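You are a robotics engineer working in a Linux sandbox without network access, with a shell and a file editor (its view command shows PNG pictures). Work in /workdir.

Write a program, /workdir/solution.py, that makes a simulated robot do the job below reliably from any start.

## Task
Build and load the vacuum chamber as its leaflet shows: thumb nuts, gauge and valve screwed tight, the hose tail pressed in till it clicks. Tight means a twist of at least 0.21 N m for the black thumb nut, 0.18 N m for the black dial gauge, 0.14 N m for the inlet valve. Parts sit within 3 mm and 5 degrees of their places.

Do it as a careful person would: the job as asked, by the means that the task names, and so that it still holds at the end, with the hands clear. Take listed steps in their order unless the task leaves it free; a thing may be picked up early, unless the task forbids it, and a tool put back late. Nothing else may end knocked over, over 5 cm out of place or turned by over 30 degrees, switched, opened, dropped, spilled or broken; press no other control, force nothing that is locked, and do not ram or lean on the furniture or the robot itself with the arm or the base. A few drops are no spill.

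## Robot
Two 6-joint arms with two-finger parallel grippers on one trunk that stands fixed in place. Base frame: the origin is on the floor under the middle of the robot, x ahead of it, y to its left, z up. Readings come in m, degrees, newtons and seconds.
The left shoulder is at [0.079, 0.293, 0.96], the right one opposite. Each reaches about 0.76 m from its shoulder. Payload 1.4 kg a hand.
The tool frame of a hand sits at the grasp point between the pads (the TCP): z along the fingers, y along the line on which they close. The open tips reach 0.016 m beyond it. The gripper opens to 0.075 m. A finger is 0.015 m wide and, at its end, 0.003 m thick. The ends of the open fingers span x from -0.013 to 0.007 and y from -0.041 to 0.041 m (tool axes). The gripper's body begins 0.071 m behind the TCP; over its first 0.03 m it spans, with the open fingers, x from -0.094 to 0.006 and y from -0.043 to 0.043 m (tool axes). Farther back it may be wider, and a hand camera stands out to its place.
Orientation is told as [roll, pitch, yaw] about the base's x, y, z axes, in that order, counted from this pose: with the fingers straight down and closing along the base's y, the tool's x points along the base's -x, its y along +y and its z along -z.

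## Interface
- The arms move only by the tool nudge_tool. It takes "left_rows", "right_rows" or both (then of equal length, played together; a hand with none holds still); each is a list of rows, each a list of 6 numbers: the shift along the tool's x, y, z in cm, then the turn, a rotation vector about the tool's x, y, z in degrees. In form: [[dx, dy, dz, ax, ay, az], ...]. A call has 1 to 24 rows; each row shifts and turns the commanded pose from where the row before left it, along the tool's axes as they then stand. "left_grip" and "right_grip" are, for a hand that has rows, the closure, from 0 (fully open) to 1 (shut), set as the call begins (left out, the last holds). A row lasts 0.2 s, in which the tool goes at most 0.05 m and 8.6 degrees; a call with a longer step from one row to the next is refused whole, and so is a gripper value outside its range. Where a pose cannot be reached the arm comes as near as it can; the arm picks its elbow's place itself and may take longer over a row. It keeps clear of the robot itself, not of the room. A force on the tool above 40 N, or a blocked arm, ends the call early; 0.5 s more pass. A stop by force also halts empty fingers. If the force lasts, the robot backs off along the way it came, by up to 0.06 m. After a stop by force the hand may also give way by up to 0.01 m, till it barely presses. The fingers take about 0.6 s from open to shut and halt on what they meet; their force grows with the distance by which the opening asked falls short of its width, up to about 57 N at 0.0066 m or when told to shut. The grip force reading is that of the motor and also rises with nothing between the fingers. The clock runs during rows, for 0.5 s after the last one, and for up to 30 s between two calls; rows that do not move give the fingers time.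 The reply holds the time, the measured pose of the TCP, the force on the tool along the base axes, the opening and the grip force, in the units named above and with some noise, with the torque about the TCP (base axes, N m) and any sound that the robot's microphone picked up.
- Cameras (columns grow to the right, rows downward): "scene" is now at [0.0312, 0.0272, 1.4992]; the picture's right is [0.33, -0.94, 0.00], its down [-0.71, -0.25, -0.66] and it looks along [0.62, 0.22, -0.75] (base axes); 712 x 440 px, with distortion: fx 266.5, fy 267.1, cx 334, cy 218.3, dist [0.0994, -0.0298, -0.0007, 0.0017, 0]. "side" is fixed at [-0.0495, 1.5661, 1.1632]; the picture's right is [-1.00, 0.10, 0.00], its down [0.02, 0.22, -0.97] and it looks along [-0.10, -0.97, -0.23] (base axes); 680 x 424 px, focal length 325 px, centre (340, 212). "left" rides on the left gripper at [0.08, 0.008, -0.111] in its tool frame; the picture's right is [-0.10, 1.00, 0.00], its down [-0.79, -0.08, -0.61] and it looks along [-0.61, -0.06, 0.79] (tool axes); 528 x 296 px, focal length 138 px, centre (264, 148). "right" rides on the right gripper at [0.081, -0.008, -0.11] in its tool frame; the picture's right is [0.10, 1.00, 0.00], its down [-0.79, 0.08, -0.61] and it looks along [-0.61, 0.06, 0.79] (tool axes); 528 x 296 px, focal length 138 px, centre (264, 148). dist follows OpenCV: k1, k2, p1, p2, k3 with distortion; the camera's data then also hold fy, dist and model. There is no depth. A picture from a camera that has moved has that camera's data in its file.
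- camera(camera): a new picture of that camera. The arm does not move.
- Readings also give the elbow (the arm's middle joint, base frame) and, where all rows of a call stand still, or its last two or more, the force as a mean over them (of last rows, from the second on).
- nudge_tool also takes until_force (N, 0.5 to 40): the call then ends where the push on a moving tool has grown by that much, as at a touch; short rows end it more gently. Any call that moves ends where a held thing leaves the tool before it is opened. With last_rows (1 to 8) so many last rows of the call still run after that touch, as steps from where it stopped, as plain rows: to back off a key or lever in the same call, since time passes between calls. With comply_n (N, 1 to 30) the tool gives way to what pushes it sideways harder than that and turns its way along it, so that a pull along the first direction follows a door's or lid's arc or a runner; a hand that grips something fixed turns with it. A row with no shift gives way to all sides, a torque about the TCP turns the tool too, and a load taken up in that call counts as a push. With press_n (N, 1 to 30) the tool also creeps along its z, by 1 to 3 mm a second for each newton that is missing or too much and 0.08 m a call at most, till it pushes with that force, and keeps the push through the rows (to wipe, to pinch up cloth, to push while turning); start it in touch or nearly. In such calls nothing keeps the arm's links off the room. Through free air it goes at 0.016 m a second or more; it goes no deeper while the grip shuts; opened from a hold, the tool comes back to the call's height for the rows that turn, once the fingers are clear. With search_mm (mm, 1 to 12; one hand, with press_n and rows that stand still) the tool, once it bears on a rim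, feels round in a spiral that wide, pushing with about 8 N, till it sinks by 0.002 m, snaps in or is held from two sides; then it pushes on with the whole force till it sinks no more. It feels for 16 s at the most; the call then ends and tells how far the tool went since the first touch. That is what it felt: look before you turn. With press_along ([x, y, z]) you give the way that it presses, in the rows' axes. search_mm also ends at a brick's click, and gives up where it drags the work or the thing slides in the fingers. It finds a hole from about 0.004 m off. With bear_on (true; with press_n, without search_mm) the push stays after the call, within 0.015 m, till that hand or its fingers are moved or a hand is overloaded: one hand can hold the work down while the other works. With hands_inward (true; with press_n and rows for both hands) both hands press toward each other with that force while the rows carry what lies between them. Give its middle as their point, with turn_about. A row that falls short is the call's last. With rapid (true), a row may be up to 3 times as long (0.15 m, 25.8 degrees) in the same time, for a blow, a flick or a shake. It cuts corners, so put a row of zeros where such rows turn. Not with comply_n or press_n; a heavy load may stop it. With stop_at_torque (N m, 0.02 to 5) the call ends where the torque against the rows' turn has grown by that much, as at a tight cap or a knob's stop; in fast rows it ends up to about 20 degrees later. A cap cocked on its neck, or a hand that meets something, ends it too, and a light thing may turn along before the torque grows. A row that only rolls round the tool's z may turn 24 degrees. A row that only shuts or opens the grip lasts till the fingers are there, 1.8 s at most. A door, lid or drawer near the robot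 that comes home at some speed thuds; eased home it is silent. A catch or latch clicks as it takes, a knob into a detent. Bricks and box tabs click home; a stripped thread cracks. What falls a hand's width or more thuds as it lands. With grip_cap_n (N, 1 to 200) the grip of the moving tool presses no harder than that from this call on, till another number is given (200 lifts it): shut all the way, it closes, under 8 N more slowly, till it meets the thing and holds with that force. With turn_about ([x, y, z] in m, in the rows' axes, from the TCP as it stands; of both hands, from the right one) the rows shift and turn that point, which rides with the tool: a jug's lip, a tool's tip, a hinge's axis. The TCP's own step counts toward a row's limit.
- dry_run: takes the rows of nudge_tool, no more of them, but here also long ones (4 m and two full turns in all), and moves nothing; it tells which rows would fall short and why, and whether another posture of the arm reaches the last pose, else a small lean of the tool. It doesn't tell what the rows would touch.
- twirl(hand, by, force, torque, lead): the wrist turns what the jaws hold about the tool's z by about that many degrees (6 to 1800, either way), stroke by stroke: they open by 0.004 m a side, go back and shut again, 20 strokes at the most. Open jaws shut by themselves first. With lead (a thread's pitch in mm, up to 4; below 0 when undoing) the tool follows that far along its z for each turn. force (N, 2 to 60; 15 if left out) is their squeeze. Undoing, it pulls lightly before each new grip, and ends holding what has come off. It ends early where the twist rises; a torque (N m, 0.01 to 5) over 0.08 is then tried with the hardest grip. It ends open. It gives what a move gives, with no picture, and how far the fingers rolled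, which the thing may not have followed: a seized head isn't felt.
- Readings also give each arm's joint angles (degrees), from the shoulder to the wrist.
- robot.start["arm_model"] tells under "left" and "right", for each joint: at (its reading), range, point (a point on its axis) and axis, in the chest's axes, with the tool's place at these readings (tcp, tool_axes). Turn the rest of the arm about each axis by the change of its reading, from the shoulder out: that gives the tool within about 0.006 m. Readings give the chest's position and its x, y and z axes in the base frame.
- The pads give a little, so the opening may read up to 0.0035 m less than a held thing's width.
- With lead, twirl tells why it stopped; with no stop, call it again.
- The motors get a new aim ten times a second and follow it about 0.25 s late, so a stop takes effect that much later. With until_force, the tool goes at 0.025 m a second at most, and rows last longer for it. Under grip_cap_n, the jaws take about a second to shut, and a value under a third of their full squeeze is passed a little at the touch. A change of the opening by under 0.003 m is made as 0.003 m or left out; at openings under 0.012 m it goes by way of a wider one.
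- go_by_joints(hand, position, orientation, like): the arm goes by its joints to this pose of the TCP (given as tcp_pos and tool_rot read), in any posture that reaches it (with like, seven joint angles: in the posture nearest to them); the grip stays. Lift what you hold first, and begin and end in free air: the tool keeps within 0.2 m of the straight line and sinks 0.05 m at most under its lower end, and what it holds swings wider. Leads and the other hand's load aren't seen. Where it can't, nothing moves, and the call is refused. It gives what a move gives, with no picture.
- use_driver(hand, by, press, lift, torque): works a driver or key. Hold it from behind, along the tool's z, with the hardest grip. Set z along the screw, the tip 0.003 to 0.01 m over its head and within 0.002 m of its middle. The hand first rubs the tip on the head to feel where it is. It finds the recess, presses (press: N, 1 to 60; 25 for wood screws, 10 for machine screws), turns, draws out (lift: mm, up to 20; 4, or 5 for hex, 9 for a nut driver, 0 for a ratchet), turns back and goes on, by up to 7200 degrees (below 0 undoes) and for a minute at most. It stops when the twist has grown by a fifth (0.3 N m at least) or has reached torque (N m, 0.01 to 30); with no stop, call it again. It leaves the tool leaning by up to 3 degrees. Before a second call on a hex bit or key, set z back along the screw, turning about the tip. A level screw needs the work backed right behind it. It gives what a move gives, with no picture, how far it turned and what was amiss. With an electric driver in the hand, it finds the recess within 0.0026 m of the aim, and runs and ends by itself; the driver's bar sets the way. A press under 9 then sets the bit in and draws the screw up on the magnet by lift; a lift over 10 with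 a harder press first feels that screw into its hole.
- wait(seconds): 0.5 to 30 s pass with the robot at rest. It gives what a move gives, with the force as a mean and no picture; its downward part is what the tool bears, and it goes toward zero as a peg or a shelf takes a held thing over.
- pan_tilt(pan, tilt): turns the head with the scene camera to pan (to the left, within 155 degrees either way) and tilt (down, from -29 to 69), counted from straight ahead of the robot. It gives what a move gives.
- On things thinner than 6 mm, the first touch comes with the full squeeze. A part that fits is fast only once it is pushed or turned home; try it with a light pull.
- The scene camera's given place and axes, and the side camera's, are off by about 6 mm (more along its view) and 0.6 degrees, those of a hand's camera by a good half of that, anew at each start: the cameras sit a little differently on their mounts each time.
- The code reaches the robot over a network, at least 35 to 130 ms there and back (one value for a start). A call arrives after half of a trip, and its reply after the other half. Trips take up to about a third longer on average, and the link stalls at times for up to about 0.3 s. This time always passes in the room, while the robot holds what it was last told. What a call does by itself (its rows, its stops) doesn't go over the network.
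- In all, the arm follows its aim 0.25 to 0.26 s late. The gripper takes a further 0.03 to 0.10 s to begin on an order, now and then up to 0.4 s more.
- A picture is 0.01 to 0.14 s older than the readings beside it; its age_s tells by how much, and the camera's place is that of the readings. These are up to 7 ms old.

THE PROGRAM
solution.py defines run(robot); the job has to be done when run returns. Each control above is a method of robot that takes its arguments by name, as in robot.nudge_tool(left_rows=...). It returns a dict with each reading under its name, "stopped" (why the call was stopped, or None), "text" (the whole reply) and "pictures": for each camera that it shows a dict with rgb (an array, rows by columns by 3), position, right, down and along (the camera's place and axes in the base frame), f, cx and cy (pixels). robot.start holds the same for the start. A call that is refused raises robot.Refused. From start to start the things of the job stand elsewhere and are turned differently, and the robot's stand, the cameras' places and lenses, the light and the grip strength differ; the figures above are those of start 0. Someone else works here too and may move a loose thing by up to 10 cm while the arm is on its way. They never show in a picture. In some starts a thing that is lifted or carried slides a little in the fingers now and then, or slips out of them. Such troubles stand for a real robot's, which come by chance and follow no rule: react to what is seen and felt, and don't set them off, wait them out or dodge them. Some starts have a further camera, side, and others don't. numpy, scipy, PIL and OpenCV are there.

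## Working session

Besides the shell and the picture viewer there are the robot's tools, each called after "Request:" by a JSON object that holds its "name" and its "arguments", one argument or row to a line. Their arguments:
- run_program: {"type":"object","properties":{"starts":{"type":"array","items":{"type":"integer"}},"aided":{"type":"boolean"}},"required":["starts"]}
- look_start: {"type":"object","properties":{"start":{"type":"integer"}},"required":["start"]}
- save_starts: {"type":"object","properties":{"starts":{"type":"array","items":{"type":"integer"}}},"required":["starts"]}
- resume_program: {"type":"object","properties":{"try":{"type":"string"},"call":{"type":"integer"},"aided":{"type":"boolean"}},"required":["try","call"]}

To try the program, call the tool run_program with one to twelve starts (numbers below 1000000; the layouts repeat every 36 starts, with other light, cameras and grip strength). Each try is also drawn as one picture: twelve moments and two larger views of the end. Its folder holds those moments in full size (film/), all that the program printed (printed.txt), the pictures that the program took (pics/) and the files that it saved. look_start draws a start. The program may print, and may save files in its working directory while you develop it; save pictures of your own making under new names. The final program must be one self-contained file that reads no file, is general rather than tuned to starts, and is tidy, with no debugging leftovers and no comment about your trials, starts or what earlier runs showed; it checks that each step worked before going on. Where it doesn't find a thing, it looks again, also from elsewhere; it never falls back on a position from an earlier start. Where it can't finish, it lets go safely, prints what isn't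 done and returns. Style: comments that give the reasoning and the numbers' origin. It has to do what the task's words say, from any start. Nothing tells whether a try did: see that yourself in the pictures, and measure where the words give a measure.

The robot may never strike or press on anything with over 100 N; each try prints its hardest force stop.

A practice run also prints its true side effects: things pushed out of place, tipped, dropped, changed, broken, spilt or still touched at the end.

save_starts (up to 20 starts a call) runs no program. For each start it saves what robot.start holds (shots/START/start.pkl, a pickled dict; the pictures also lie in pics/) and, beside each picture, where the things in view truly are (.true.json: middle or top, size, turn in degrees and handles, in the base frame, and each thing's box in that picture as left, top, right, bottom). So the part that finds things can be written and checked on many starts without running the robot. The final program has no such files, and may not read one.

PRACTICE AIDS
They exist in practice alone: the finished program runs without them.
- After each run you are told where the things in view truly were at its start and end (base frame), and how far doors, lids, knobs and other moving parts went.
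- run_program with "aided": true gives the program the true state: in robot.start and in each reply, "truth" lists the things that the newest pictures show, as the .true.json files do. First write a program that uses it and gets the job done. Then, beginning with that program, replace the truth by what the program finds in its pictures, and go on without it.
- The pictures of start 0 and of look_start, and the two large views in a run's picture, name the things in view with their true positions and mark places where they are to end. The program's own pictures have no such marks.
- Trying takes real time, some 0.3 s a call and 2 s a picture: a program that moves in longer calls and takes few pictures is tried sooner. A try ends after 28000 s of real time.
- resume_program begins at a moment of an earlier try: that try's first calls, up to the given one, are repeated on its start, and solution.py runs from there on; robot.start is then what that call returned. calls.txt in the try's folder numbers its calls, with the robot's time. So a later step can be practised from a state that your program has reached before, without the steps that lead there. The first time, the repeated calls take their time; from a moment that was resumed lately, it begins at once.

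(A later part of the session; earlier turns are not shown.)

```bash
cd /workdir; cat src/i_cell.py src/j_grips.py
```

```text
# ---------------------------------------------------------------------------
# The robot at its table: looking, getting about, and keeping track of the things.
# ---------------------------------------------------------------------------

# Places for the left hand's camera, mirrored for the right: TCP, then heading, lean and roll in degrees.
# They differ in every joint, so that each joint's offset shows, and stay 7 cm over the rods.
SURVEY = [((0.30, 0.42, 0.99), 5, 10, 0), ((0.47, 0.44, 0.98), -20, 30, 15), ((0.50, 0.22, 0.98), -25, 28, -20),
          ((0.36, 0.22, 0.98), -55, 20, -35), ((0.33, 0.13, 0.99), 10, 20, 25), ((0.45, 0.05, 0.99), -35, 42, 0),
          ((0.27, 0.26, 0.97), -30, 5, 10)]
PARKED = ((0.24, 0.56, 1.06), 55, 25, 0)  # out of the head camera's way
WORKSPACE = (0.15, -0.45), (0.92, 0.72)
HEAD_TURNS = [(4, 55), (22, 50), (-16, 50)]  # pan and tilt; the first shows the whole workspace
COUNTS = {"nut": 3}


class Cell:
    def __init__(self, robot):
        self.link = Link(robot)
        self.arms = [Arm(self.link, side) for side in ("left", "right")]
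        self.things, self.gains, self.head_error = [], {}, np.eye(4)
        self.front = self.left_end = None  # the table's edges

    def all(self, kind):
        return [thing for thing in self.things if thing.kind == kind]

    def one(self, kind):
        return self.all(kind)[0]

    def other(self, arm):
        return self.arms[arm is self.arms[0]]

    def standing(self, but=()):
        return [t for t in self.things if t not in but and all(t is not arm.held for arm in self.arms)]

    # ----- getting about

    def posture(self, arm, place):
        at, *angles = place
        heading, lean, roll = np.array(angles) * DEG * [arm.chain.sign, 1, arm.chain.sign]
        return arm.chain.solve(pose(hand_axes(heading, lean, roll), np.array(at) * [1, arm.chain.sign, 1]))

    def go(self, arm, q, pace=0.03, may_park=True):
        """Go round the things with a wide margin; failing that, with the other arm parked, or with a narrow one."""
        arm.realign()
        for margin in (0.018, 0.018, 0.008) if may_park else (0.018, 0.008):
            path = Space(arm, self.standing(), self.other(arm)).route(arm.q, q, arm.opening, margin)
            if path is not None:
                return arm.follow(arm.timed(path, pace))
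            note("  no way", arm.side, margin)  #dev
            if may_park:
                self.park(self.other(arm))
        raise Failed(f"no clear way for the {arm.side} arm")

    def park(self, arm):
        q = self.posture(arm, PARKED)
        if norm(q - arm.q) > 10 * DEG:
            self.go(arm, q, 0.035, False)

    def make_room(self, arm, postures):
        """Park the other arm if it stands near these postures."""
        other = self.other(arm)
        if Space(other, [], arm, postures).clearance(other.q, other.opening) < 0.012:
            self.park(other)

    # ----- looking

    def look(self, arm=None):
        """A picture from a hand's camera, or else from the head's."""
        if arm:
            view = arm.look()
        else:
            view = View(self.link.call("camera", camera="scene")["pictures"]["scene"])
            view.T = view.T @ self.head_error
        view.balance(self.gains.get(arm.side if arm else "scene", np.ones(3)))
        view.hands = [(hand_solids(a.opening, a.chain.sign), a.tool) for a in self.arms if a is not arm]
        return view

    def look_over(self, turn_number=0):
        for arm in self.arms:
            if not arm.held:
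                self.park(arm)
        pan, tilt = HEAD_TURNS[turn_number]
        self.link.call("pan_tilt", pan=pan, tilt=tilt)
        return self.look()

    def lookouts(self):
        """Ever new pictures of the table: from the head, then from the hands."""
        for turn_number in range(len(HEAD_TURNS)):
            yield self.look_over(turn_number)
        for arm in self.arms:
            if not arm.held:
                for place in SURVEY[1:6:2]:
                    self.go(arm, self.posture(arm, place), 0.035)
                    yield self.look(arm)

    def locate(self, thing):
        """Find a part that has been moved or has fallen."""
        known = [t for t in self.standing([thing]) if t.solids]
        for view in self.lookouts():
            for fit in search([view], thing.kind, *WORKSPACE, known):
                note("  located", thing.kind, fmt(fit.T), fit.match)  #dev
                thing.T = fit.T
                return
        raise Failed(f"the {thing.kind} is not to be found")

    def hiding(self, *but):
        """The things that may stand between a camera and a part."""
        for arm in self.arms:
            if arm.held:
                arm.held.T = arm.tool @ arm.in_hand
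        return [(t.solids, t.T) for t in self.things if t not in but and t.solids
                and any(norm(t.T[:2, 3] - b.T[:2, 3]) < 0.2 for b in but)]

    # ----- the first look round

    def survey(self):
        # Until the things are found, all up to the rods' height counts as taken.
        self.things = [Thing("unknown", np.eye(4), [box((170, 900), (-900, 900), (700, 915))])]
        views = [self.look_over()]
        for arm in self.arms:
            for place in SURVEY:
                self.go(arm, self.posture(arm, place), 0.035)
                views.append(self.look(arm))
            self.park(arm)
        for arm in (None, *self.arms):
            own = [view for view in views if view.arm is arm]
            gains = wood_gains(own, grid(np.arange(0.36, 0.66, 0.01), np.arange(-0.1, 0.5, 0.01), TABLE))
            self.gains[arm.side if arm else "scene"] = gains
            for view in own:
                view.balance(gains)
        calibration = Calibration(self.arms, views)
        self.head_error = calibration.head_error
        self.find_parts(views)
        level = [thing for thing in self.things if thing.kind not in ("tube", "tray")]
        calibration.level(level, [TABLE + PAINT[thing.kind][0] * MM for thing in level])
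        self.head_error = calibration.head_error
        for thing in self.things:
            T = flat(*thing.T[:2, 3], TABLE + PAINT[thing.kind][0] * MM, yaw_of(thing.T))
            thing.T = Fit(nearest_views(views, T), thing.solids, T, (6, 6, 0.3, 0.05, 0.05, 3), self.hiding(thing),
                          reaches=(5, 4, 3, 2, 1.5, 1.5)).T
        tray, gasket = self.one("tray"), self.one("black gasket")
        self.things += [*tray_parts(tray), Thing("battens", flat(*gasket.T[:2, 3], TABLE)), Thing("clutter", tray.T)]
        self.front, self.left_end = table_edges(views[0])
        self.survey_views = views  #dev

    def find_parts(self, views):
        found = []
        for kind in PAINT:
            count = COUNTS.get(kind, 1)
            known = found + [part for tray in found if tray.kind == "tray" for part in tray_parts(tray)]
            fits = search(views, kind, *WORKSPACE, known, count)
            for turn_number in range(1, len(HEAD_TURNS)):
                if len(fits) < count:
                    fits = search([self.look_over(turn_number)] + views[1:], kind, *WORKSPACE, known, count)
            for view in views[1:]:
                if len(fits) < count:
                    fits += search([view] + [v for v in views if v is not view], kind, *WORKSPACE,
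                                   known + [Thing(kind, fit.T) for fit in fits], count - len(fits))
            if len(fits) < count:
                raise Failed(f"the {kind} was not found")
            found += [Thing(kind, fit.T) for fit in fits]
        self.things = found


# ---------------------------------------------------------------------------
# Grips. The fingers always close level; the hand may lean about that line, which
# lengthens its reach. About 20 degrees suits the slant of the fingertips best.
# ---------------------------------------------------------------------------

PAD = np.array([(x, 0, z) for z in np.arange(-15, 16.1, 0.5) for x in np.arange(-9, 6.1, 0.5)
                if x > -6 - 1.1 * (16 - z)]) * MM
LEANS = np.array([0, 6, 12, 18, 24, 30, 36, 42, 47, 52]) * DEG
BOTH_WAYS = (0, 180)

# kind: [(where on the part, directions of closing, width there, height of the fingertips and of the
#         top of the faces they grip, how much worse this grip is than the best)], in mm and degrees
PINCHES = {
    "base": [(45 * np.array([np.cos(a * DEG), np.sin(a * DEG)]), (a, a + 180), 2.6, 14.5, 25.6, 0)
             for a in range(0, 360, 10)],
    "black gasket": [((54.2, 0), BOTH_WAYS, 11.3, -1.5, 4, 0)],
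    "red gasket": [((53.3, 0), BOTH_WAYS, 13, 2, 10, 0)],
    "tube": [((51.4, 0), BOTH_WAYS, 5.2, 88, 110, 0)],
    "cradle": [((x, 0), (90,), 30, 10, 20, (x / 20) ** 2) for x in (-31, -20, 0, 20, 31)] + [
        ((x, 0), (0,), 2.4, 15.5, 20, 5) for x in (-36.3, 36.3)],
    "blank": [((0, 0), (0,), 20, 58, 80, 0), ((0, 0), (0,), 20, 66, 80, 1)],
    "sinker": [((0, 0), (90,), 30, 3, 12, 0)] + [((0, 0), range(0, 180, 15), 13, 14, 24, 1)],
    "lid": [(at, range(30, 360, 60), 26, 8, 16, 0) for at in PORTS.values()],
    "washer": [((0, 0), (0,), 22, -3.5, 2, 0)],
    "nut": [((0, 0), (0,), 30, 3, 15, 0)],
    "ring": [((0, 0), (0,), 20, -1.5, 3, 0)],
    "valve": [((0, 0), range(0, 360, 20), 19, 31.5, 43.7, 0)],
    "gauge": [((0, 0), (90, 270), 22, 40, 62, 0)],
    "tail": [((0, 0), (0,), 8, 10.5, 30, 0)],
}
SIDE_ROOM = 8 * MM  # between each open finger and the part


class Grip:
    """The tool's pose T in a part's axes, with the pads' touching part centred on `at`."""

    def __init__(self, at, across, lean, width, tip, top, cost=0.0):
        R = hand_axes(across - np.pi / 2, lean)
        pad = PAD @ R.T
        height = tip * MM - pad[:, 2].min()
        touching = pad[pad[:, 2] + height < top * MM].mean(0)
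        self.T = pose(R, np.r_[np.array(at) * MM - touching[:2], height])
        self.lean, self.width, self.tip = lean, width * MM, tip * MM
        self.cost = cost + abs(lean - 20 * DEG) / (30 * DEG)


def grips_for(kind):
    return [Grip(at, across * DEG, lean, *rest) for at, directions, *rest in PINCHES[kind]
            for across in directions for lean in LEANS]


def upright_ways(arm, poses, rise):
    """Joint angles (..., 5, 6) along the straight way up from tool poses."""
    poses = np.repeat(poses[..., None, :, :], 5, -3)
    poses[..., 2, 3] += rise * np.array([0, 0.2, 0.45, 0.7, 1])
    return arm.chain.solve(poses)


def way_costs(space, poses, rise, opening):
    """How poor each tool pose is, with the way up from it: inf if it is unreachable or in something."""
    q = upright_ways(space.arm, poses, rise)
    room = space.arm.room(q).min(-1)
    costs = np.full(room.shape, np.inf)
    able = np.argwhere(room > 1.5 * DEG)
    for first in range(0, len(able), 100):
        some = tuple(able[first:first + 100].T)
        crowding = space.crowding(q[some], opening).max(-1)
        # The wrist's sideways joint is best near its middle: there its small steps move the tip level.
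        sideways = (q[some][:, 0, 4] - 90 * DEG) / (35 * DEG)
        costs[some] = np.where(crowding < 12, crowding + 8 * DEG / room[some] + sideways ** 2, np.inf)
    return costs


def overhangs(things):
    """The room under the fitted lid: a hand can't come down into it."""
    rim = SHAPES["lid"][0][0].corners / MM
    return [Thing("overhang", t.T, [Prism(rim, (-130, 0))]) for t in things if t.kind == "lid" and t.fitted]


class Plan:
    """Which arm takes a part with which grip, and the part's turn about its own axis at each end."""

    def __init__(self, cost, arm=None, grip=None, yaws=None):
        self.cost, self.arm, self.grip, self.yaws = cost, arm, grip, yaws


def best_plan(arms, thing, ends, grips=None):
    """`ends` are (part's pose, the turns allowed there, rise, room beside the fingers, things around)."""
    grips = grips or grips_for(thing.kind)
    best = Plan(np.inf)
    for arm, width in itertools.product(arms, {grip.width for grip in grips}):
        some = [grip for grip in grips if grip.width == width]
        costs, chosen = np.array([grip.cost for grip in some]), []
        for T, yaws, rise, side_room, things in ends:
            live = costs < best.cost
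            poses = np.array([T @ flat(yaw=yaw) for yaw in yaws]) @ np.array([grip.T for grip in some])[:, None]
            each = np.full(poses.shape[:2], np.inf)
            each[live] = way_costs(Space(arm, things + overhangs(things)), poses[live], rise, width + 2 * side_room)
            costs, chosen = costs + each.min(1), chosen + [np.asarray(yaws)[each.argmin(1)]]
        if costs.min() < best.cost:
            best = Plan(costs.min(), arm, some[costs.argmin()], [yaws[costs.argmin()] for yaws in chosen])
    return best
```

```bash
cd /workdir; cat -n src/k_handling.py
```

```text
     1	
     2	
     3	# ---------------------------------------------------------------------------
     4	# Handling: taking a part, bringing it over its place under both hands' cameras, setting it in.
     5	# ---------------------------------------------------------------------------
     6	
     7	SQUEEZE = {"ring": 8, "washer": 40, "cradle": 20, "black gasket": 20, "red gasket": 20, "blank": 25, "nut": 40,
     8	           "sinker": 35, "gauge": 35, "valve": 35, "tube": 45}  # N; the rest take the full grip
     9	LIFT, HOVER = 26 * MM, 13 * MM
    10	HIDDEN = ("washer", "ring", "nut")  # from the side, a finger covers these
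    11	
    12	
    13	def lifted(T, by):
    14	    return shifted(T, by * EZ)
    15	
    16	
    17	def nearest_turn(T, like, symmetry):
    18	    """T turned about its own axis, as its symmetry allows, to lie as near as it can to `like`."""
    19	    angle = yaw_of(inverse(T) @ like)
    20	    return T @ flat(yaw=angle - (wrapped(angle, 2 * np.pi / symmetry) if symmetry else 0))
    21	
    22	
    23	class Handling(Cell):
    24	    def fit(self, views, thing, spread, T=None, reaches=(4, 3, 2, 1.5, 1.5), start=None):
    25	        return Fit(views, thing.solids, thing.T if T is None else T, spread, self.hiding(thing), reaches, start)
    26	
    27	    def sight(self, view, thing, T, doubt, rise):
    28	        """The best fit of a standing part that may lie up to `doubt` beside T, and `rise` mm over or under it."""
    29	        starts, outline = [T], Outline(view, thing.solids, T, self.hiding(thing))
    30	        if len(outline.at) > 5:
    31	            starts.insert(0, shifted(T, outline.best_slide(T, doubt)[0]))
    32	        return max((self.fit([view], thing, (5, 5, rise, 0.4, 0.4, 5), T, (3, 3, 2, 1.5, 1.5)) for T in starts),
    33	                   key=lambda fit: fit.match)
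    34	
    35	    def set_pose(self, thing, T):
    36	        """Take over a part's place and yaw, for it and all that is built on it or lies on it."""
    37	        change = flat(*T[:2, 3], 0, yaw_of(T)) @ inverse(flat(*thing.T[:2, 3], 0, yaw_of(thing.T)))
    38	        for other in self.things:
    39	            if other is thing or (other.fitted and thing.kind == "base"):
    40	                other.T = change @ other.T
    41	
    42	    def find_again(self, thing, arm, doubt=8 * MM, seen=None):
    43	        """Look at a standing part from nearby; returns its pose as this arm reads it, which was `seen` last time."""
    44	        view, correction = self.look(arm), np.eye(4)
    45	        if thing.on_tray:  # a small part's own outline tells its distance poorly
    46	            correction = self.anchored(view, [self.one("tray")] + [t for t in self.things if t.on_tray])
    47	            fit = self.sight(view, thing, thing.T, doubt, 0.1)
    48	        else:
    49	            fit = self.sight(view, thing, thing.T if seen is None else seen, doubt, 1.2)
    50	        note("  sight", thing.kind, (fit.T[:3, 3] - thing.T[:3, 3]) * 1000, wrapped(yaw_of(fit.T) - yaw_of(thing.T)) / DEG, fit.match, fit.seen)  #dev
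    51	        if fit.match < 0.35:
    52	            raise Failed(f"the {thing.kind} is not where it was")
    53	        self.set_pose(thing, fit.T)
    54	        return inverse(correction) @ fit.T
    55	
    56	    def reach_for(self, arm, thing, grip, yaw, rise=LIFT, side_room=SIDE_ROOM):
    57	        """Bring the open fingers round a part."""
    58	        held_at = flat(yaw=yaw) @ grip.T
    59	        way = upright_ways(arm, thing.T @ held_at, rise)
    60	        self.make_room(arm, way)
    61	        arm.set_opening(grip.width + 2 * side_room)
    62	        self.go(arm, way[-1])
    63	        T = self.find_again(thing, arm, 25 * MM if thing.kind in PAINT else 10 * MM)
    64	        frame = inverse(held_at) @ pose(at=held_at[:3, 3])  # level, at the TCP
    65	        arm.move(arm.hover(frame, T @ held_at @ frame, 10 * MM), 0.012)
    66	        T = self.find_again(thing, arm, seen=T)
    67	        goal = flat(*T[:3, 3], yaw_of(T)) @ held_at @ frame
    68	        arm.trim(frame, goal, 0.8 * MM)
    69	        arm.sink(np.zeros(3), goal[2, 3])
    70	        note("  at grasp", (arm.tool[:3, 3] - goal[:3, 3]) * 1000, turn_vector(arm.tool @ frame @ inverse(goal)) / DEG)  #dev
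    71	        return flat(*T[:3, 3], yaw_of(T)) @ flat(yaw=yaw)
    72	
    73	    def close_on(self, arm, thing, grip):
    74	        arm.grip(0, 7, grip_cap_n=SQUEEZE.get(thing.kind, 200))
    75	        note("  opening", arm.opening * 1000, arm.reading("finger_force"))  #dev
    76	        # The pads give by up to 3.5 mm; a curved wall reads 2 mm thicker than it is.
    77	        if not max(grip.width - 4 * MM, 1 * MM) < arm.opening < grip.width + 4 * MM:
    78	            raise Failed(f"the fingers closed to {arm.opening / MM:.1f} mm on the {thing.kind}")
    79	
    80	    def take(self, plan, thing):
    81	        arm, grip = plan.arm, plan.grip
    82	        T = self.reach_for(arm, thing, grip, plan.yaws[0])
    83	        before = arm.tool
    84	        self.close_on(arm, thing, grip)
    85	        # The closing fingers centre the part between them.
    86	        in_hand = inverse(before) @ T
    87	        in_hand[1, 3] = inverse(grip.T)[1, 3]
    88	        arm.held, arm.in_hand, arm.as_taken, arm.grasp, thing.on_tray = thing, in_hand, in_hand, grip, False
    89	        arm.rise(LIFT)
    90	        self.check_hold(arm, [self.look(arm)], anew=True)
    91	        arm.as_taken = arm.in_hand
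    92	
    93	    def check_hold(self, arm, views, correction=np.eye(4), anew=False):
    94	        """See how the part sits in the fingers. Between the pads it can only slide, and swing about the line of grip."""
    95	        thing, tool = arm.held, correction @ arm.tool
    96	        if arm.opening < max(1 * MM, arm.grasp.width - 5 * MM):
    97	            raise Failed(f"the {thing.kind} has left the fingers")
    98	        pads = inverse(arm.as_taken) @ pose(hand_axes(0, arm.grasp.lean).T, (0, 0, 10 * MM))
    99	        to_part = np.kron(np.eye(2), pads[:3, :3])
   100	        to_part[:3, 3:] = np.cross(pads[:3, 3], pads[:3, :3].T).T
   101	        spread = to_part * np.array([1.0, 0.5, 1.0, 0.7, 2.5 if anew else 5, 0.7]) * np.repeat([MM, DEG], 3)
   102	        fit = self.fit(views, thing, spread @ spread.T, tool @ arm.as_taken, start=tool @ arm.in_hand)
   103	        change = inverse(pads) @ inverse(tool @ arm.as_taken) @ fit.T @ pads  #dev
   104	        note("    held", change[:3, 3] * 1000, turn_vector(change) / DEG, fit.match, fit.seen, arm.opening * 1000)  #dev
   105	        if fit.match < 0.25:
   106	            raise Failed(f"the {thing.kind} is not seen in the fingers")
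   107	        # Against the steel lid a single picture is faint: it has to speak clearly for a change.
   108	        kept = self.fit(views, thing, [0.01] * 6, tool @ arm.in_hand, (1.5,))
   109	        note("      kept", kept.match)  #dev
   110	        if anew or len(views) > 1 or fit.match > kept.match + 0.15:
   111	            arm.in_hand = inverse(tool) @ fit.T
   112	
   113	    # ----- the other hand as a second eye
   114	
   115	    def watch(self, worker, postures, points):
   116	        """Put the other hand's camera where it sees these points well, across the worker's line of sight.
   117	
   118	        Returns a list of the hands that now watch.
   119	        """
   120	        arm, random, count = self.other(worker), np.random.default_rng(0), 6000
   121	        middle = points.mean(0)
   122	        around_z, up, far, aside, lean, roll = random.uniform(
   123	            [-180 * DEG, 10 * DEG, 0.10, -60 * DEG, 20 * DEG, -25 * DEG],
   124	            [180 * DEG, 50 * DEG, 0.32, 60 * DEG, 85 * DEG, 25 * DEG], (count, 6)).T
   125	        poses = np.tile(np.eye(4), (count, 1, 1))
   126	        poses[:, :3, :3] = about(2, around_z + np.pi + aside) @ about(1, -lean) @ about(2, roll) @ FINGERS_DOWN
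   127	        poses[:, :3, 3] = (middle + far[:, None] * (about(2, around_z) @ about(1, -up))[..., 0]
   128	                           - poses[:, :3, :3] @ arm.mount[:3, 3])
   129	        q = np.vstack([arm.q, arm.chain.solve(poses)])
   130	        stay = np.arange(len(q)) == 0
   131	        able = arm.room(q) > 3 * DEG
   132	        q, stay = q[able], stay[able]
   133	        cameras = arm.chain.tool(q) @ arm.mount
   134	        seen = (points - cameras[:, None, :3, 3]) @ cameras[:, :3, :3]
   135	        slopes = seen[..., :2] / np.maximum(seen[..., 2:], 0.01)
   136	        # The picture spans slopes of 1.9 by 1.07; its own fingers fill the half with y over 0.
   137	        inside = (np.abs(slopes[..., 0]) < 1.7) & (slopes[..., 1] > -0.98) & (slopes[..., 1] < -0.08)
   138	        sight, own_sight = (unit(middle - T[..., :3, 3]) for T in (cameras, worker.chain.tool(postures[0]) @ worker.mount))
   139	        merit = inside.mean(1) ** 2 * norm(np.cross(sight, own_sight)) / (norm(seen.mean(1)) + 0.05) * (1 + 0.3 * stay)
   140	        some = np.argsort(-merit)[:500]
   141	        some = some[Space(arm, self.standing(), worker, postures).clearance(q[some], arm.opening) > 0.015][:80]
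   142	        tool = worker.chain.tool(postures[0])
   143	        hiding = [(hand_solids(worker.opening, worker.chain.sign), tool)] + [
   144	            (t.solids, t.T) for t in self.standing() if t.kind in ("base", "lid", "gauge", "valve", "blank", "sinker")
   145	            and norm(t.T[:2, 3] - middle[:2]) < 0.25]
   146	        for k in some:
   147	            shown = np.ones(len(points), bool)
   148	            for solids, T in hiding:
   149	                there, eye = apply(inverse(T), points), apply(inverse(T), cameras[k, :3, 3])
   150	                for solid in solids:
   151	                    shown &= solid.clear or ~solid.hides(there, eye)
   152	            merit[k] *= shown.mean()
   153	        for k in sorted(some, key=lambda k: -merit[k])[:5]:
   154	            try:
   155	                note("  watch", merit[k], stay[k], (cameras[k, :3, 3] - middle) * 1000)  #dev
   156	                if not stay[k]:
   157	                    self.go(arm, q[k], may_park=False)
   158	                return [arm] if merit[k] > 0.3 else []
   159	            except Failed:
   160	                continue
   161	        return []
   162	
   163	    def anchored(self, view, anchors=None):
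   164	        """Correct a view's pose so that it shows the chamber, or these things, as known; returns the correction."""
   165	        anchors = anchors or [self.one("base")] + [lid for lid in self.all("lid") if lid.fitted]
   166	        base = anchors[0]
   167	        solids = [solid.moved(inverse(base.T) @ t.T) for t in anchors for solid in t.solids]
   168	        start, others, fits = inverse(view.arm.corrections.get(base.kind, np.eye(4))) @ base.T, self.hiding(*anchors), []
   169	        for reaches in ((5, 4, 3, 2, 1.5, 1.5), (3, 2, 1.5, 1.5)):
   170	            fits.append(Fit([view], solids, base.T, (3, 3, 3, 0.5, 0.5, 0.5), others, reaches, start))
   171	            start = pose(base.T[:3, :3], fits[0].T[:3, 3])  # the shiny rods can hold a fit at a wrong turn
   172	        fit = max(fits, key=lambda fit: fit.match)
   173	        correction = view.arm.corrections[base.kind] = base.T @ inverse(fit.T) if fit.match > 0.3 else np.eye(4)
   174	        note("    anchor", view.arm.side, (fit.T[:3, 3] - base.T[:3, 3]) * 1000, turn_vector(fit.T @ inverse(base.T)) / DEG, fit.match, fit.seen)  #dev
   175	        view.T = correction @ view.T
   176	        return correction
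   177	
   178	    def sight_seat(self, arm, seat, views):
   179	        """See how the held part and its seat lie; returns the seat's mouth as the arm reads it."""
   180	        thing, target, base = arm.held, seat.target, self.one("base")
   181	        correction = [self.anchored(view) for view in views][0]
   182	        if target is not base:
   183	            others = self.hiding(target, *[t for t in (base, self.one("lid")) if target.kind in ("rod", "port")])
   184	            fit = Fit(views, target.solids, seat.expected, np.array([1, 1, 0.5, 0.3, 0.3, 1]) * len(views) / 2, others,
   185	                      (2.5, 2, 1.5, 1.5))
   186	            note("    target", (fit.T[:3, 3] - seat.expected[:3, 3]) * 1000, fit.match, fit.seen)  #dev
   187	            target.T = fit.T if fit.match > 0.3 and fit.seen > 0.6 else target.T
   188	        self.check_hold(arm, views, correction)
   189	        mouth = inverse(correction) @ lifted(target.T @ seat.at, seat.entry)
   190	        return nearest_turn(mouth, arm.tool @ arm.in_hand, thing.symmetry if seat.lever else 0)
   191	
   192	    def line_up(self, arm, seat):
   193	        """Bring the held part to a few millimetres over its seat's mouth, and return that."""
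   194	        sunk = False
   195	        for _ in range(6):
   196	            mouth = self.sight_seat(arm, seat, [self.look(hand) for hand in seat.eyes])
   197	            miss = arm.landing_miss(arm.in_hand, mouth)
   198	            above = (arm.tool @ arm.in_hand)[2, 3] - mouth[2, 3]
   199	            landed = arm.chain.tool(arm.swung(arm.q, arm.in_hand[:3, 3], mouth[2, 3])) @ arm.in_hand
   200	            askew = tilt_of(inverse(mouth) @ landed)
   201	            note("    miss", miss[:2] * 1000, miss[2] / DEG, "askew", askew / DEG, "above", above * 1000)  #dev
   202	            if norm(miss[:2]) > 6 * MM or abs(miss[2]) > 3 * DEG or askew > 2.5 * DEG or above < 0.5 * MM:
   203	                arm.move(arm.hover(arm.in_hand, mouth, HOVER), 0.004)
   204	            elif sunk and norm(miss * [1, 1, seat.lever]) < 2 * MM:
   205	                break
   206	            arm.trim(arm.in_hand, mouth, 0.7 * MM, seat.lever)
   207	            arm.sink(arm.in_hand[:3, 3], mouth[2, 3] + 4.5 * MM)
   208	            sunk = True
   209	        return mouth
   210	
   211	    # ----- setting in and letting go
   212	
   213	    def feel_in(self, arm, seat, mouth, pecks=16):
   214	        """Sink the part into the mouth. While it stands on the rim, peck where the hole most likely is.
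   215	
   216	        The hole is sought among guesses (x, y, z, yaw). The cameras place it to about 0.4 mm, now and then to 1;
   217	        a single camera is less sure along its line of sight, and there the rim's height tells how far off it was.
   218	        """
   219	        point, depth = arm.in_hand[:3, 3], min(7 * MM, seat.entry - seat.drop)
   220	        random, scale, count = np.random.default_rng(0), np.array([1, 1, seat.lever]), 900
   221	        sight = unit(mouth[:3, 3] - (arm.tool @ arm.mount)[:3, 3]) * (2.0 if len(seat.eyes) == 1 else 0.5)
   222	        guesses = (random.normal(size=(count, 4)) * random.choice([0.4, 0.4, 1.0], (count, 1))
   223	                   + np.outer(random.normal(size=count), np.r_[sight, 0])) * MM
   224	        holes, rims = guesses[:, [0, 1, 3]] * [1, 1, 0.6 * (seat.lever > 0)], []
   225	        odds, near = np.ones(count), np.exp(-cdist(holes, holes, "sqeuclidean") / (2 * seat.play ** 2))
   226	        arm.trim(arm.in_hand, mouth, max(0.3 * MM, seat.play / 3), seat.lever)
   227	        arm.sink(point, mouth[2, 3] - 5 * MM, 0)
   228	        for _ in range(pecks):
   229	            for _ in range(3):
   230	                under = mouth[2, 3] - (arm.tool @ arm.in_hand)[2, 3]
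   231	                rim = np.median(rims) if rims else 0.3 * MM
   232	                if under < rim - (0.7 * MM if rims else 2 * MM):  # it has not come down that far
   233	                    arm.friction[1, 0] += 0.3 * DEG
   234	                elif under < rim + 1 * MM or under > 0.65 * depth:
   235	                    break
   236	                arm.sink(point, mouth[2, 3] - depth - 2 * MM, 0)
   237	            under = mouth[2, 3] - (arm.tool @ arm.in_hand)[2, 3]
   238	            at = -arm.landing_miss(arm.in_hand, mouth) * scale
   239	            note("    under", under * 1000, "at", at * 1000, ((arm.tool @ arm.in_hand) - mouth)[:2, 3] * 1000)  #dev
   240	            if under > 0.65 * depth:
   241	                return True
   242	            rims.append(under)
   243	            odds *= 1 - 0.8 * np.exp(-(norm(holes - at) / seat.play) ** 4)
   244	            # The wrist and the pads give by about 0.4 mm under a peck.
   245	            level = np.exp(-0.5 * ((np.median(rims[:3]) - 0.3 * MM + guesses[:, 2]) / (0.5 * MM)) ** 2) + 1e-3
   246	            step = holes[np.argmax(near @ (odds * level))] - at
   247	            arm.jog(arm.in_hand, step / np.maximum(scale, 1e-6), seat.lever, 0.2 * MM, mouth[2, 3] - under - 4.5 * MM)
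   248	        return False
   249	
   250	    def set_in(self, arm, seat):
   251	        for _ in range(3):
   252	            mouth = self.line_up(arm, seat)
   253	            checkpoint(self, "lined up " + arm.held.kind)  #dev
   254	            if seat.drop >= seat.entry:
   255	                arm.trim(arm.in_hand, mouth, 0.3 * MM)
   256	                arm.sink(arm.in_hand[:3, 3], mouth[2, 3])
   257	                break
   258	            if self.feel_in(arm, seat, mouth):
   259	                break
   260	            arm.move(arm.hover(arm.in_hand, mouth, HOVER), 0.004)
   261	        else:
   262	            raise Failed(f"the {arm.held.kind} does not go into its seat")
   263	        goal = lifted(mouth, -seat.entry)
   264	        if seat.entry - seat.drop > 4 * MM:
   265	            down = None if seat.drop else np.r_[-2 * EZ, 0, 0, 0]
   266	            arm.move(lifted(goal, seat.drop) @ inverse(arm.in_hand), 0.003, push=down, at=arm.in_hand[:3, 3])
   267	            note("    down", ((arm.tool @ arm.in_hand)[:3, 3] - goal[:3, 3]) * 1000, turn_vector(arm.tool @ arm.in_hand @ inverse(goal)) / DEG)  #dev
   268	        return goal
   269	
   270	    def let_go(self, arm, T, rise, side_room):
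   271	        thing, width = arm.held, arm.grasp.width
   272	        arm.rest()
   273	        arm.grip(width + 2 * side_room, 4)
   274	        thing.T, arm.held = T, None
   275	        arm.rise(rise)
   276	
   277	    def on_table(self, thing, T=None):
   278	        """The end of a plan at which a part stands now, or would stand at T."""
   279	        around_it = self.standing() if T is None else self.standing([thing]) + [Thing(thing.kind, T)]
   280	        return thing.T if T is None else T, thing.yaws(), LIFT, SIDE_ROOM, around_it
   281	
   282	    def in_seat(self, thing, seat):
   283	        return (lifted(seat.target.T @ seat.at, seat.drop), seat.yaws(thing), seat.rise - seat.drop, seat.side_room,
   284	                self.standing([thing]))
   285	
   286	    def fetch(self, plan, thing, seat):
   287	        place = seat.target.T @ seat.at
   288	        arm = plan.arm
   289	        note("PLAN", thing.kind, arm.side, plan.cost, plan.grip.lean / DEG, np.array(plan.yaws) / DEG)  #dev
   290	        self.take(plan, thing)
   291	        checkpoint(self, "took " + thing.kind)  #dev
   292	        mouth = lifted(place @ flat(yaw=plan.yaws[1]), seat.entry)
   293	        way = upright_ways(arm, mouth @ inverse(arm.in_hand), seat.rise - seat.entry)
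   294	        self.make_room(arm, way)
   295	        self.go(arm, way[-1], 0.02)
   296	        foot = apply(mouth, thing.corners[::max(len(thing.corners) // 12, 1)] * [1, 1, 0.3])
   297	        seat.eyes = [arm] + ([] if thing.kind in HIDDEN else self.watch(arm, way, foot))
   298	        mouth = self.sight_seat(arm, seat, [self.look(arm)])
   299	        arm.move(arm.hover(arm.in_hand, mouth, HOVER), 0.006)
   300	        checkpoint(self, "over " + thing.kind)  #dev
   301	        return arm
   302	
   303	    def put_in(self, arm, thing, seat):
   304	        goal = self.set_in(arm, seat)
   305	        T = nearest_turn(seat.target.T @ seat.at, arm.tool @ arm.in_hand, thing.symmetry if seat.lever else 0)
   306	        self.let_go(arm, T, max(seat.rise - seat.drop, 0.03), seat.side_room)
   307	        views = [self.look(arm), self.look(self.other(arm))]
   308	        for view in views:
   309	            self.anchored(view)
   310	        fit = self.fit(views, thing, (3, 3, 3, 3, 3, 3))
   311	        note("  SITS", thing.kind, (fit.T[:3, 3] - T[:3, 3]) * 1000, turn_vector(fit.T @ inverse(T)) / DEG, fit.match, fit.seen)  #dev
   312	        thing.fitted = True
   313	        checkpoint(self, "done " + thing.kind)  #dev
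   314	
   315	
   316	class Seat:
   317	    """Where a part goes: `at` in the target's axes. Heights over that, in mm: `entry`, where it first meets
   318	    what guides it; `rise`, from where it comes straight down; `drop`, where it is let go."""
   319	
   320	    def __init__(self, target, at, entry, rise, play, lever=0, drop=0, side_room=4):
   321	        self.target, self.expected, self.at = target, target.T, pose(at=np.array(at) * MM)
   322	        self.entry, self.rise, self.play, self.lever, self.drop, self.side_room = (
   323	            np.array([entry, rise, play, lever, drop, side_room]) * MM)
   324	        self.eyes = []  # the hands whose cameras see it
   325	
   326	    def yaws(self, thing):
   327	        return thing.yaws() if self.lever else np.arange(0, 360, 10) * DEG
```

```bash
cd /workdir; cat src/l_arranging.py src/m_screwing.py src/n_job.py
```

```text
# ---------------------------------------------------------------------------
# Arranging the table. The arms can circle a screw only within about 0.52 m of their
# shoulders, so the base is drawn near first, and parts in its way are set aside.
# ---------------------------------------------------------------------------

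BASE_RADIUS = 88 * MM
BOTHER = {"nut": 1.0, "cradle": 1.0, "sinker": 1.0, "tube": 3.0}  # of setting a part aside; the rest stay put


def segment_distance(points, start, ends):
    """The least level distance of any of the points from each way from `start` to one of `ends`."""
    ways, points = (ends - start)[:, None, :2], (points - start)[:, :2]
    share = np.clip(np.sum(points * ways, -1) / (np.sum(ways * ways, -1) + 1e-12), 0, 1)
    return norm(points - share[..., None] * ways).min(1)


def reach_to(arm, points):
    return norm(points[..., :2] - arm.chain.root[:2])


def cheapest(places, costs, apart):
    """Costs and places, the cheapest first, no two nearer than `apart`."""
    costs = costs.copy()
    while costs.min() < np.inf:
        place = places[costs.argmin()]
        yield costs.min(), place
        costs[norm(places - place) < apart] = np.inf


class Arranging(Handling):
    def free_spots(self, thing, arms, reserved):
        """Places on the table for a part, roomy and handy for these arms, best first."""
        size = norm(thing.corners[:, :2]).max()
        spots = grid(np.arange(self.front + size + 0.01, 0.68, 0.01), np.arange(-0.3, self.left_end - size, 0.01), TABLE)
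        room = np.min([t.shadow_distance(spots) - 0.2 * t.bounds[1][2]
                       for t in self.standing([thing]) + reserved], 0) - size
        cost = (0.02 / np.clip(room, 1e-6, 0.05)) ** 2 + norm(spots - thing.T[:3, 3]) / 0.25
        cost += np.max([(np.abs(reach_to(arm, spots) - 0.38) / 0.17) ** 3 for arm in arms], 0)
        return (flat(*spot) for _, spot in cheapest(spots, np.where(room > 6 * MM, cost, np.inf), 0.04))

    def put_down(self, arm, T):
        way = upright_ways(arm, T @ inverse(arm.in_hand), LIFT)
        self.make_room(arm, way)
        self.go(arm, way[-1], 0.02)
        arm.move(arm.hover(arm.in_hand, T, 10 * MM))
        arm.sink(arm.in_hand[:3, 3], T[2, 3] + 3 * MM)
        arm.sink(arm.in_hand[:3, 3], T[2, 3] - 4 * MM, 0)
        there = arm.tool @ arm.in_hand
        self.let_go(arm, flat(*there[:2, 3], T[2, 3], yaw_of(there)), LIFT + 10 * MM, SIDE_ROOM)

    def set_aside(self, thing, reserved=(), onward=()):
        """Move a loose part to a free place, from where it is easy to take on to the `onward` end."""
        here, moves = self.on_table(thing), []
        arm = best_plan(self.arms, thing, [here]).arm
        if not arm:
            raise Failed(f"neither hand can take the {thing.kind}")
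        arms = [arm] + [best_plan(self.arms, thing, [end]).arm or arm for end in onward]
        for spot in itertools.islice(self.free_spots(thing, arms, list(reserved)), 6):
            for yaw in np.arange(0, 360 / (thing.symmetry or 360), 30) * DEG:
                there = self.on_table(thing, spot @ flat(yaw=yaw))
                plan = best_plan([arm], thing, [here, there])
                if plan.arm:
                    moves.append((plan.cost + best_plan(self.arms, thing, [there, *onward]).cost, plan, there[0]))
            cost, plan, T = min(moves, key=lambda move: move[0], default=(np.inf, None, None))
            if cost < np.inf:
                note("ASIDE", thing.kind, arm.side, plan.cost, plan.grip.lean / DEG, fmt(thing.T), fmt(T))  #dev
                self.take(plan, thing)
                return self.put_down(arm, T @ flat(yaw=plan.yaws[1]))
        raise Failed(f"no free place for the {thing.kind}")

    def gap_to_base(self, thing, sites):
        """How near the base comes to a thing on its way to each site."""
        return segment_distance(apply(thing.T, thing.corners), self.one("base").T[:3, 3], sites) - BASE_RADIUS

    def sites(self):
        """Places for the base with their costs, the cheapest first."""
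        base = self.one("base")
        start = base.T[:3, 3]
        sites = np.vstack([start, grid(np.arange(self.front + 0.095, 0.6, 0.01), np.arange(-0.02, 0.22, 0.01), TABLE)])
        rods = sites[:, None] - start + apply(base.T, np.insert(RODS, 2, 0, axis=1) * MM)
        left, right = (reach_to(arm, rods) for arm in self.arms)
        # One arm has to circle each rod; the right one has to reach the middle with the tray's parts.
        cost = (np.maximum(np.minimum(left, right).max(1) - 0.47, 0) / 0.035) ** 2
        cost += (np.maximum(right.mean(1) - 0.53, 0) / 0.045) ** 2
        drag = 1 + norm(sites - start) / 0.15
        for thing in self.standing([base]):
            gap = self.gap_to_base(thing, sites)
            drag[gap < min(12 * MM, gap[0] - 1 * MM)] += BOTHER.get(thing.kind, np.inf)
        return cheapest(sites, cost + np.r_[0, drag[1:]], 0.025)

    def clear_way(self, site):
        """Set aside what lies in the base's way, and what would be hard to take once the chamber stands at the site."""
        base = self.one("base")
        reserved = [Thing("base", shifted(base.T, share * (site - base.T[:3, 3]))) for share in (0.25, 0.5, 0.75, 1)]
        chamber = Thing("chamber", flat(*site), [Round(86, (0, ROD_TOP))])
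        for thing in sorted((t for t in self.things if t.kind in BOTHER), key=lambda t: t.T[0, 3]):
            gap = self.gap_to_base(thing, np.array([base.T[:3, 3], site]))
            now, then = (best_plan(self.arms, thing, [(*self.on_table(thing)[:4], around_it)]).cost
                         for around_it in (self.standing(), self.standing([base]) + [reserved[-1], chamber]))
            if gap[1] < min(12 * MM, gap[0] - 1 * MM) or then > now + 3:
                self.persist(thing, lambda: self.set_aside(thing, reserved))

    def drag_base(self, site):
        """Slide the base by the wall of its spigot; it is too heavy to lift, and moves at about 15 N."""
        base, side_room, rise = self.one("base"), 5 * MM, 40 * MM
        way = site - base.T[:3, 3]
        goal, grips = shifted(base.T, way), grips_for("base")
        for grip in grips:  # a pull that misses the middle twists the grip
            grip.cost += norm(np.cross(unit(way), base.T[:3, :3] @ grip.T[:3, 3] * [1, 1, 0])) / 0.025
        plan = best_plan(self.arms, base, [(base.T, [0], rise, side_room, self.standing()),
                                           (goal, [0], rise, side_room, self.standing([base]) + [Thing("base", goal)])], grips)
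        if not plan.arm:
            raise Failed("no way to draw the base near")
        note("DRAG", plan.arm.side, plan.cost, plan.grip.lean / DEG, way * 1000, base.T[:3, :3] @ plan.grip.T[:3, 3] * 1000)  #dev
        self.reach_for(plan.arm, base, plan.grip, 0, rise, side_room)
        self.close_on(plan.arm, base, plan.grip)
        try:
            self.pull(plan.arm, base, site - base.T[:3, 3])
        finally:
            plan.arm.rest(3)
            plan.arm.grip(plan.grip.width + 2 * side_room)
            plan.arm.rise(rise)
        self.find_again(base, plan.arm)

    def pull(self, arm, thing, way):
        """Go `way` in short stretches; the force is raised while the hand lags, and eased while it leads."""
        start, in_hand = arm.tool, inverse(arm.tool) @ thing.T
        middle, count = apply(in_hand, 20 * MM * EZ), int(norm(way) / 0.015) + 1
        last, push = np.zeros(6), np.r_[13 * unit(way), 0, 0, 0]
        for k in range(count):
            here, there = (shifted(start, way * share / count) for share in (k, k + 1))
            arm.follow(arm.timed(arm.line(there, here), 0.004), push=[last, push], at=middle)
            self.set_pose(thing, arm.tool @ in_hand)
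            lag, twist = apply(there, middle) - apply(arm.tool, middle), turn_vector(there @ inverse(arm.tool))[2]
            note("    pull", push, lag * 1000, twist / DEG, arm.opening * 1000)  #dev
            last, push = push, push + np.r_[250 * lag[:2], 0, 0, 0, 5 * twist]
            if norm(push[:2]) > 28 or arm.opening < 1 * MM:
                raise Failed(f"the {thing.kind} does not follow the hand")

    def measure_base(self):
        """Fit the base anew from both hands: all that follows is measured against it."""
        base, views = self.one("base"), []
        for arm in self.arms:
            out = unit((base.T[:3, 3] - arm.chain.root) * [1, 1, 0])
            axes = hand_axes(np.arctan2(out[1], out[0]), 35 * DEG)
            q = arm.chain.solve(pose(axes, base.T[:3, 3] - 0.07 * out + 0.21 * EZ))
            if arm.room(q) > 2 * DEG:
                self.make_room(arm, q[None])
                self.go(arm, q)
                views.append(self.look(arm))
        fit = self.fit(views, base, (6, 6, 1, 0.3, 0.3, 3), reaches=(5, 4, 3, 2, 1.5, 1.5))
        note("BASE", fmt(base.T), fmt(fit.T), fit.match)  #dev
        if fit.match < 0.35:
            raise Failed("the base is not where it was")
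        self.set_pose(base, fit.T)


# ---------------------------------------------------------------------------
# Screwing. With the fingers upright the arms hardly reach the lid, so the hand stays
# leaned and circles the screw's axis, stroke by stroke.
# ---------------------------------------------------------------------------

TURNS = np.arange(-270, 271, 5) * DEG  # of the hand about a screw, counted from facing away from the shoulder


class Thread:
    """How a kind of part is screwed: the twist that makes it tight (N m), pitch and way from where the thread
    takes it to its seat (mm), its pinch, the opening to swing back with (mm), the squeeze to turn with (N),
    and the turn after which its faces repeat (degrees; 0 for round)."""

    def __init__(self, tight, pitch, way, pinch, opening, squeeze, faces=0):
        self.tight, self.pinch, self.squeeze, self.faces = tight, pinch, squeeze, faces * DEG
        self.pitch, self.way, self.opening = pitch * MM, way * MM, opening * MM


THREADS = {"nut": Thread(0.21, 1.25, 7.3, (30, 4, 15), 46, 12),
           "valve": Thread(0.14, 1.3, 5, (19, 32, 43.7), 36, 14),
           "gauge": Thread(0.18, 1.3, 5, (22, 36, 52), 74, 20, 90)}
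BEAR_DOWN = [np.r_[-1.5 * EZ, 0, 0, 0]] * 2


class Crank:
    """One arm's grip on an upright screw, and the range of turns that it can hold it at."""

    def __init__(self, arm, at, grip, space, opening):
        self.arm, self.grip, self.at, self.lead = arm, grip, at.copy(), np.zeros(3)
        out = at[:2] - arm.chain.root[:2]
        angles = np.arctan2(out[1], out[0]) + TURNS - yaw_of(grip.T @ pose(FINGERS_DOWN))
        q = np.stack([self.joints(angles), self.joints(angles, LIFT * EZ)])
        able = arm.room(q).min(0) > 5 * DEG
        able[able] = space.clearance(q[0, able], opening) > 2 * MM
        runs = [list(run) for good, run in itertools.groupby(range(len(angles)), lambda k: able[k]) if good]
        run = max(runs, key=lambda run: len(run) - 0.01 * abs(TURNS[run].mean()), default=[0])
        self.low, self.high = angles[run[0]], angles[run[-1]]
        self.span = self.high - self.low

    def joints(self, angles, shift=0.0):
        poses = np.tile(np.eye(4), (len(angles), 1, 1))
        poses[:, :3, :3], poses[:, :3, 3] = about(2, np.asarray(angles)), self.at + shift
        return self.arm.chain.solve(poses @ self.grip.T)

    @property
    def angle(self):
        middle = (self.low + self.high) / 2
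        return middle + wrapped(yaw_of(self.arm.tool @ inverse(self.grip.T)) - middle)

    @property
    def point(self):
        return inverse(self.grip.T)[:3, 3]

    @property
    def off_axis(self):
        return apply(self.arm.tool, self.point) - self.at

    def swing(self, to, shift, step=7.5 * DEG, **options):
        """Circle the axis to an angle, `step` a row, and end `shift` from it."""
        count = int(abs(to - self.angle) / step) + 3
        speed = np.minimum(np.minimum(np.arange(count) + 1, count - np.arange(count)), 2.0)
        share = np.cumsum(speed) / speed.sum()
        path = self.joints(self.angle + share * (to - self.angle), self.off_axis + np.outer(share, shift - self.off_axis))
        if np.isnan(path).any():
            raise Failed(f"out of the {self.arm.side} arm's reach")
        self.arm.follow(path, at=self.point, **options)

    def swing_back(self, to):
        """With open fingers. Each swing ends off the axis by much the same, so the next one is led by that."""
        self.swing(to, self.lead, wait=2)
        self.lead = np.clip(self.lead - 0.6 * self.off_axis, -5 * MM, 5 * MM)


class Screwing(Arranging):
    def best_crank(self, thing):
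        thread, things = THREADS[thing.kind], self.standing([thing])
        cranks = [Crank(arm, thing.T[:3, 3], Grip((0, 0), 90 * DEG, lean, *thread.pinch), Space(arm, things), thread.opening)
                  for arm in self.arms for lean in LEANS[1:]]
        crank = max(cranks, key=lambda crank: min(crank.span, 200 * DEG) - abs(crank.grip.lean - 20 * DEG))
        if crank.span < max(thread.faces, 25 * DEG):
            raise Failed(f"neither hand can turn the {thing.kind}")
        return crank

    def start_angle(self, crank, thing):
        """The farthest back that the fingers can take a screw."""
        faces = THREADS[thing.kind].faces
        return crank.high - ((crank.high - yaw_of(thing.T)) % faces if faces else 0)

    def take_up(self, thing):
        """Bring the open fingers of the better hand round a screw."""
        crank, thread = self.best_crank(thing), THREADS[thing.kind]
        arm, angles = crank.arm, np.linspace(crank.low, crank.high, 7)
        note("CRANK", thing.kind, arm.side, crank.span / DEG, crank.grip.lean / DEG)  #dev
        self.make_room(arm, np.vstack([crank.joints(angles), crank.joints(angles, LIFT * EZ)]))
        arm.set_opening(thread.opening)
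        self.go(arm, crank.joints([self.start_angle(crank, thing)], LIFT * EZ)[0])
        view = self.look(arm)
        correction = self.anchored(view)
        fit = self.fit([view], thing, (0.5, 0.5, 2, 0.5, 0.5, 5))
        note("  screw", (fit.T[:3, 3] - thing.T[:3, 3]) * 1000, turn_vector(fit.T @ inverse(thing.T)) / DEG, fit.match, fit.seen)  #dev
        if fit.match < 0.25:
            raise Failed(f"the {thing.kind} is not on its thread")
        thing.T = flat(*thing.T[:3, 3], yaw_of(fit.T))
        crank.at = apply(inverse(correction), thing.T[:3, 3])
        crank.swing(self.start_angle(crank, thing), np.zeros(3))
        return crank

    def leave(self, crank, thing):
        crank.arm.rest()
        crank.arm.grip(THREADS[thing.kind].opening)
        crank.arm.rise(LIFT)

    def turn_by(self, crank, thing, angle, squeeze=None, **options):
        """Turn a screw in, after closing on it with `squeeze`; returns the twist read at the end."""
        start, sink = crank.angle, THREADS[thing.kind].pitch * angle / (2 * np.pi)
        sink = min(sink, thing.T[2, 3] - thing.seat_height)
        if squeeze:
            crank.arm.set_opening(0)
            options.update(wait=6, grip_cap_n=squeeze)
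        try:
            crank.swing(start - angle, crank.off_axis * [1, 1, 0] - sink * EZ, push=BEAR_DOWN, **options)
        finally:
            thing.T = lifted(thing.T, -sink) @ flat(yaw=crank.angle - start)
            crank.at[2] -= sink
        if crank.arm.opening < crank.grip.width - 5 * MM:
            raise Failed(f"the fingers are not on the {thing.kind}")
        return crank.arm.reading("moment")[2]

    def wind_back(self, crank, thing):
        crank.arm.rest()
        crank.arm.set_opening(THREADS[thing.kind].opening)
        crank.swing_back(self.start_angle(crank, thing))


# ---------------------------------------------------------------------------
# The job, in the leaflet's order.
# ---------------------------------------------------------------------------

class Job(Screwing):
    def rod(self, at):
        return Thing("rod", self.one("base").T @ pose(at=np.r_[at, ROD_TOP] * MM))

    def port(self, kind):
        return Thing("port", self.one("lid").T @ pose(at=np.r_[PORTS[kind], 16] * MM))

    def loose(self, kind):
        return next(thing for thing in self.all(kind) if not thing.fitted)

    def seats(self):
        """Each part's kind and seat. A seat is made when its turn has come, on what has been built by then."""
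        base = self.one("base")
        yield "black gasket", Seat(base, (0, 0, FLOOR), entry=13.6, rise=160, play=2, drop=15.5)
        yield "cradle", Seat(base, (0, 0, FLOOR), entry=8, rise=40, play=1, lever=35)
        cradle = self.one("cradle")
        for x in sorted(POCKETS, key=lambda x: -reach_to(self.arms[1], apply(cradle.T, x * MM * EX))):
            yield "blank", Seat(cradle, (x, 0, 4), entry=16, rise=100, play=0.55, lever=10)
        yield "sinker", Seat(base, (0, 0, 90.8), entry=6, rise=30, play=1, lever=30)
        yield "tube", Seat(base, (0, 0, 16.8), entry=9.5, rise=155, play=2.2)
        yield "red gasket", Seat(self.one("tube"), (0, 0, 104), entry=6, rise=50, play=1)
        yield "lid", Seat(base, (0, 0, 131), entry=29, rise=45, play=0.5, lever=74)
        for at in RODS:
            yield "washer", Seat(self.rod(at), (0, 0, -23), entry=23, rise=45, play=0.45, drop=4.5)
        for at in RODS:
            yield "nut", Seat(self.rod(at), (0, 0, -21), entry=21, rise=45, play=0.45, drop=11)
        for kind in PORTS:
            yield "ring", Seat(self.port(kind), (0, 0, -1.3), entry=3.3, rise=30, play=1, drop=3.3)
        for kind, height in (("valve", 2.7), ("gauge", 2.1)):
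            yield kind, Seat(self.port(kind), (0, 0, height), entry=11, rise=35, play=0.5, drop=5.5)
        yield "tail", Seat(self.one("valve"), (0, 0, 43.7), entry=12, rise=35, play=0.5, drop=5)

    def persist(self, thing, action, attempts=4):
        """Do something with a part; after a mishap, put things right and try again."""
        for left in reversed(range(attempts)):
            try:
                return action()
            except Failed as failure:
                note("FAILED", failure)  #dev
                if not left:
                    raise
                self.recover(thing)

    def recover(self, thing):
        for arm in self.arms:
            if arm.held and arm.opening > max(1 * MM, arm.grasp.width - 5 * MM):
                arm.rest()
                arm.rise(0.04)
                return self.put_down(arm, nearest_turn(next(self.free_spots(thing, [arm], [])), arm.tool @ arm.in_hand, 0))
            arm.held = None
            arm.rest()
            arm.grip(max(arm.opening + 8 * MM, 20 * MM))
        self.locate(thing)

    def loading_cost(self, site):
        """How tight it would be between the rods, for the cradle and the blanks, with the base at a site."""
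        trial, cost = copy.copy(self), 0
        trial.things = [Thing("base", pose(self.one("base").T[:3, :3], site))]
        for kind, seat in itertools.islice(trial.seats(), 1, 5):
            part = Thing(kind, seat.target.T @ seat.at)
            arm = min(self.arms, key=lambda arm: reach_to(arm, self.one(kind).T[:3, 3]))
            cost += min(best_plan([arm], part, [trial.in_seat(part, seat)]).cost, 8)
            trial.things.append(part)
        return cost / 2

    def bring_base_near(self):
        base = self.one("base")
        site = min(itertools.islice(self.sites(), 12), key=lambda site: site[0] + self.loading_cost(site[1]))[1]
        note("SITE", site)  #dev
        for _ in range(3):
            self.clear_way(site)
            if norm(site - base.T[:3, 3]) > 15 * MM:
                self.drag_base(site)
        self.measure_base()

    def install(self, thing, seat):
        plan = best_plan(self.arms, thing, [self.on_table(thing), self.in_seat(thing, seat)])
        if not plan.arm or plan.grip.cost > 4:
            self.set_aside(thing, onward=[self.in_seat(thing, seat)])
            plan = best_plan(self.arms, thing, [self.on_table(thing), self.in_seat(thing, seat)])
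        if not plan.arm:
            raise Failed(f"no way to bring the {thing.kind} to its place")
        self.put_in(self.fetch(plan, thing, seat), thing, seat)
```

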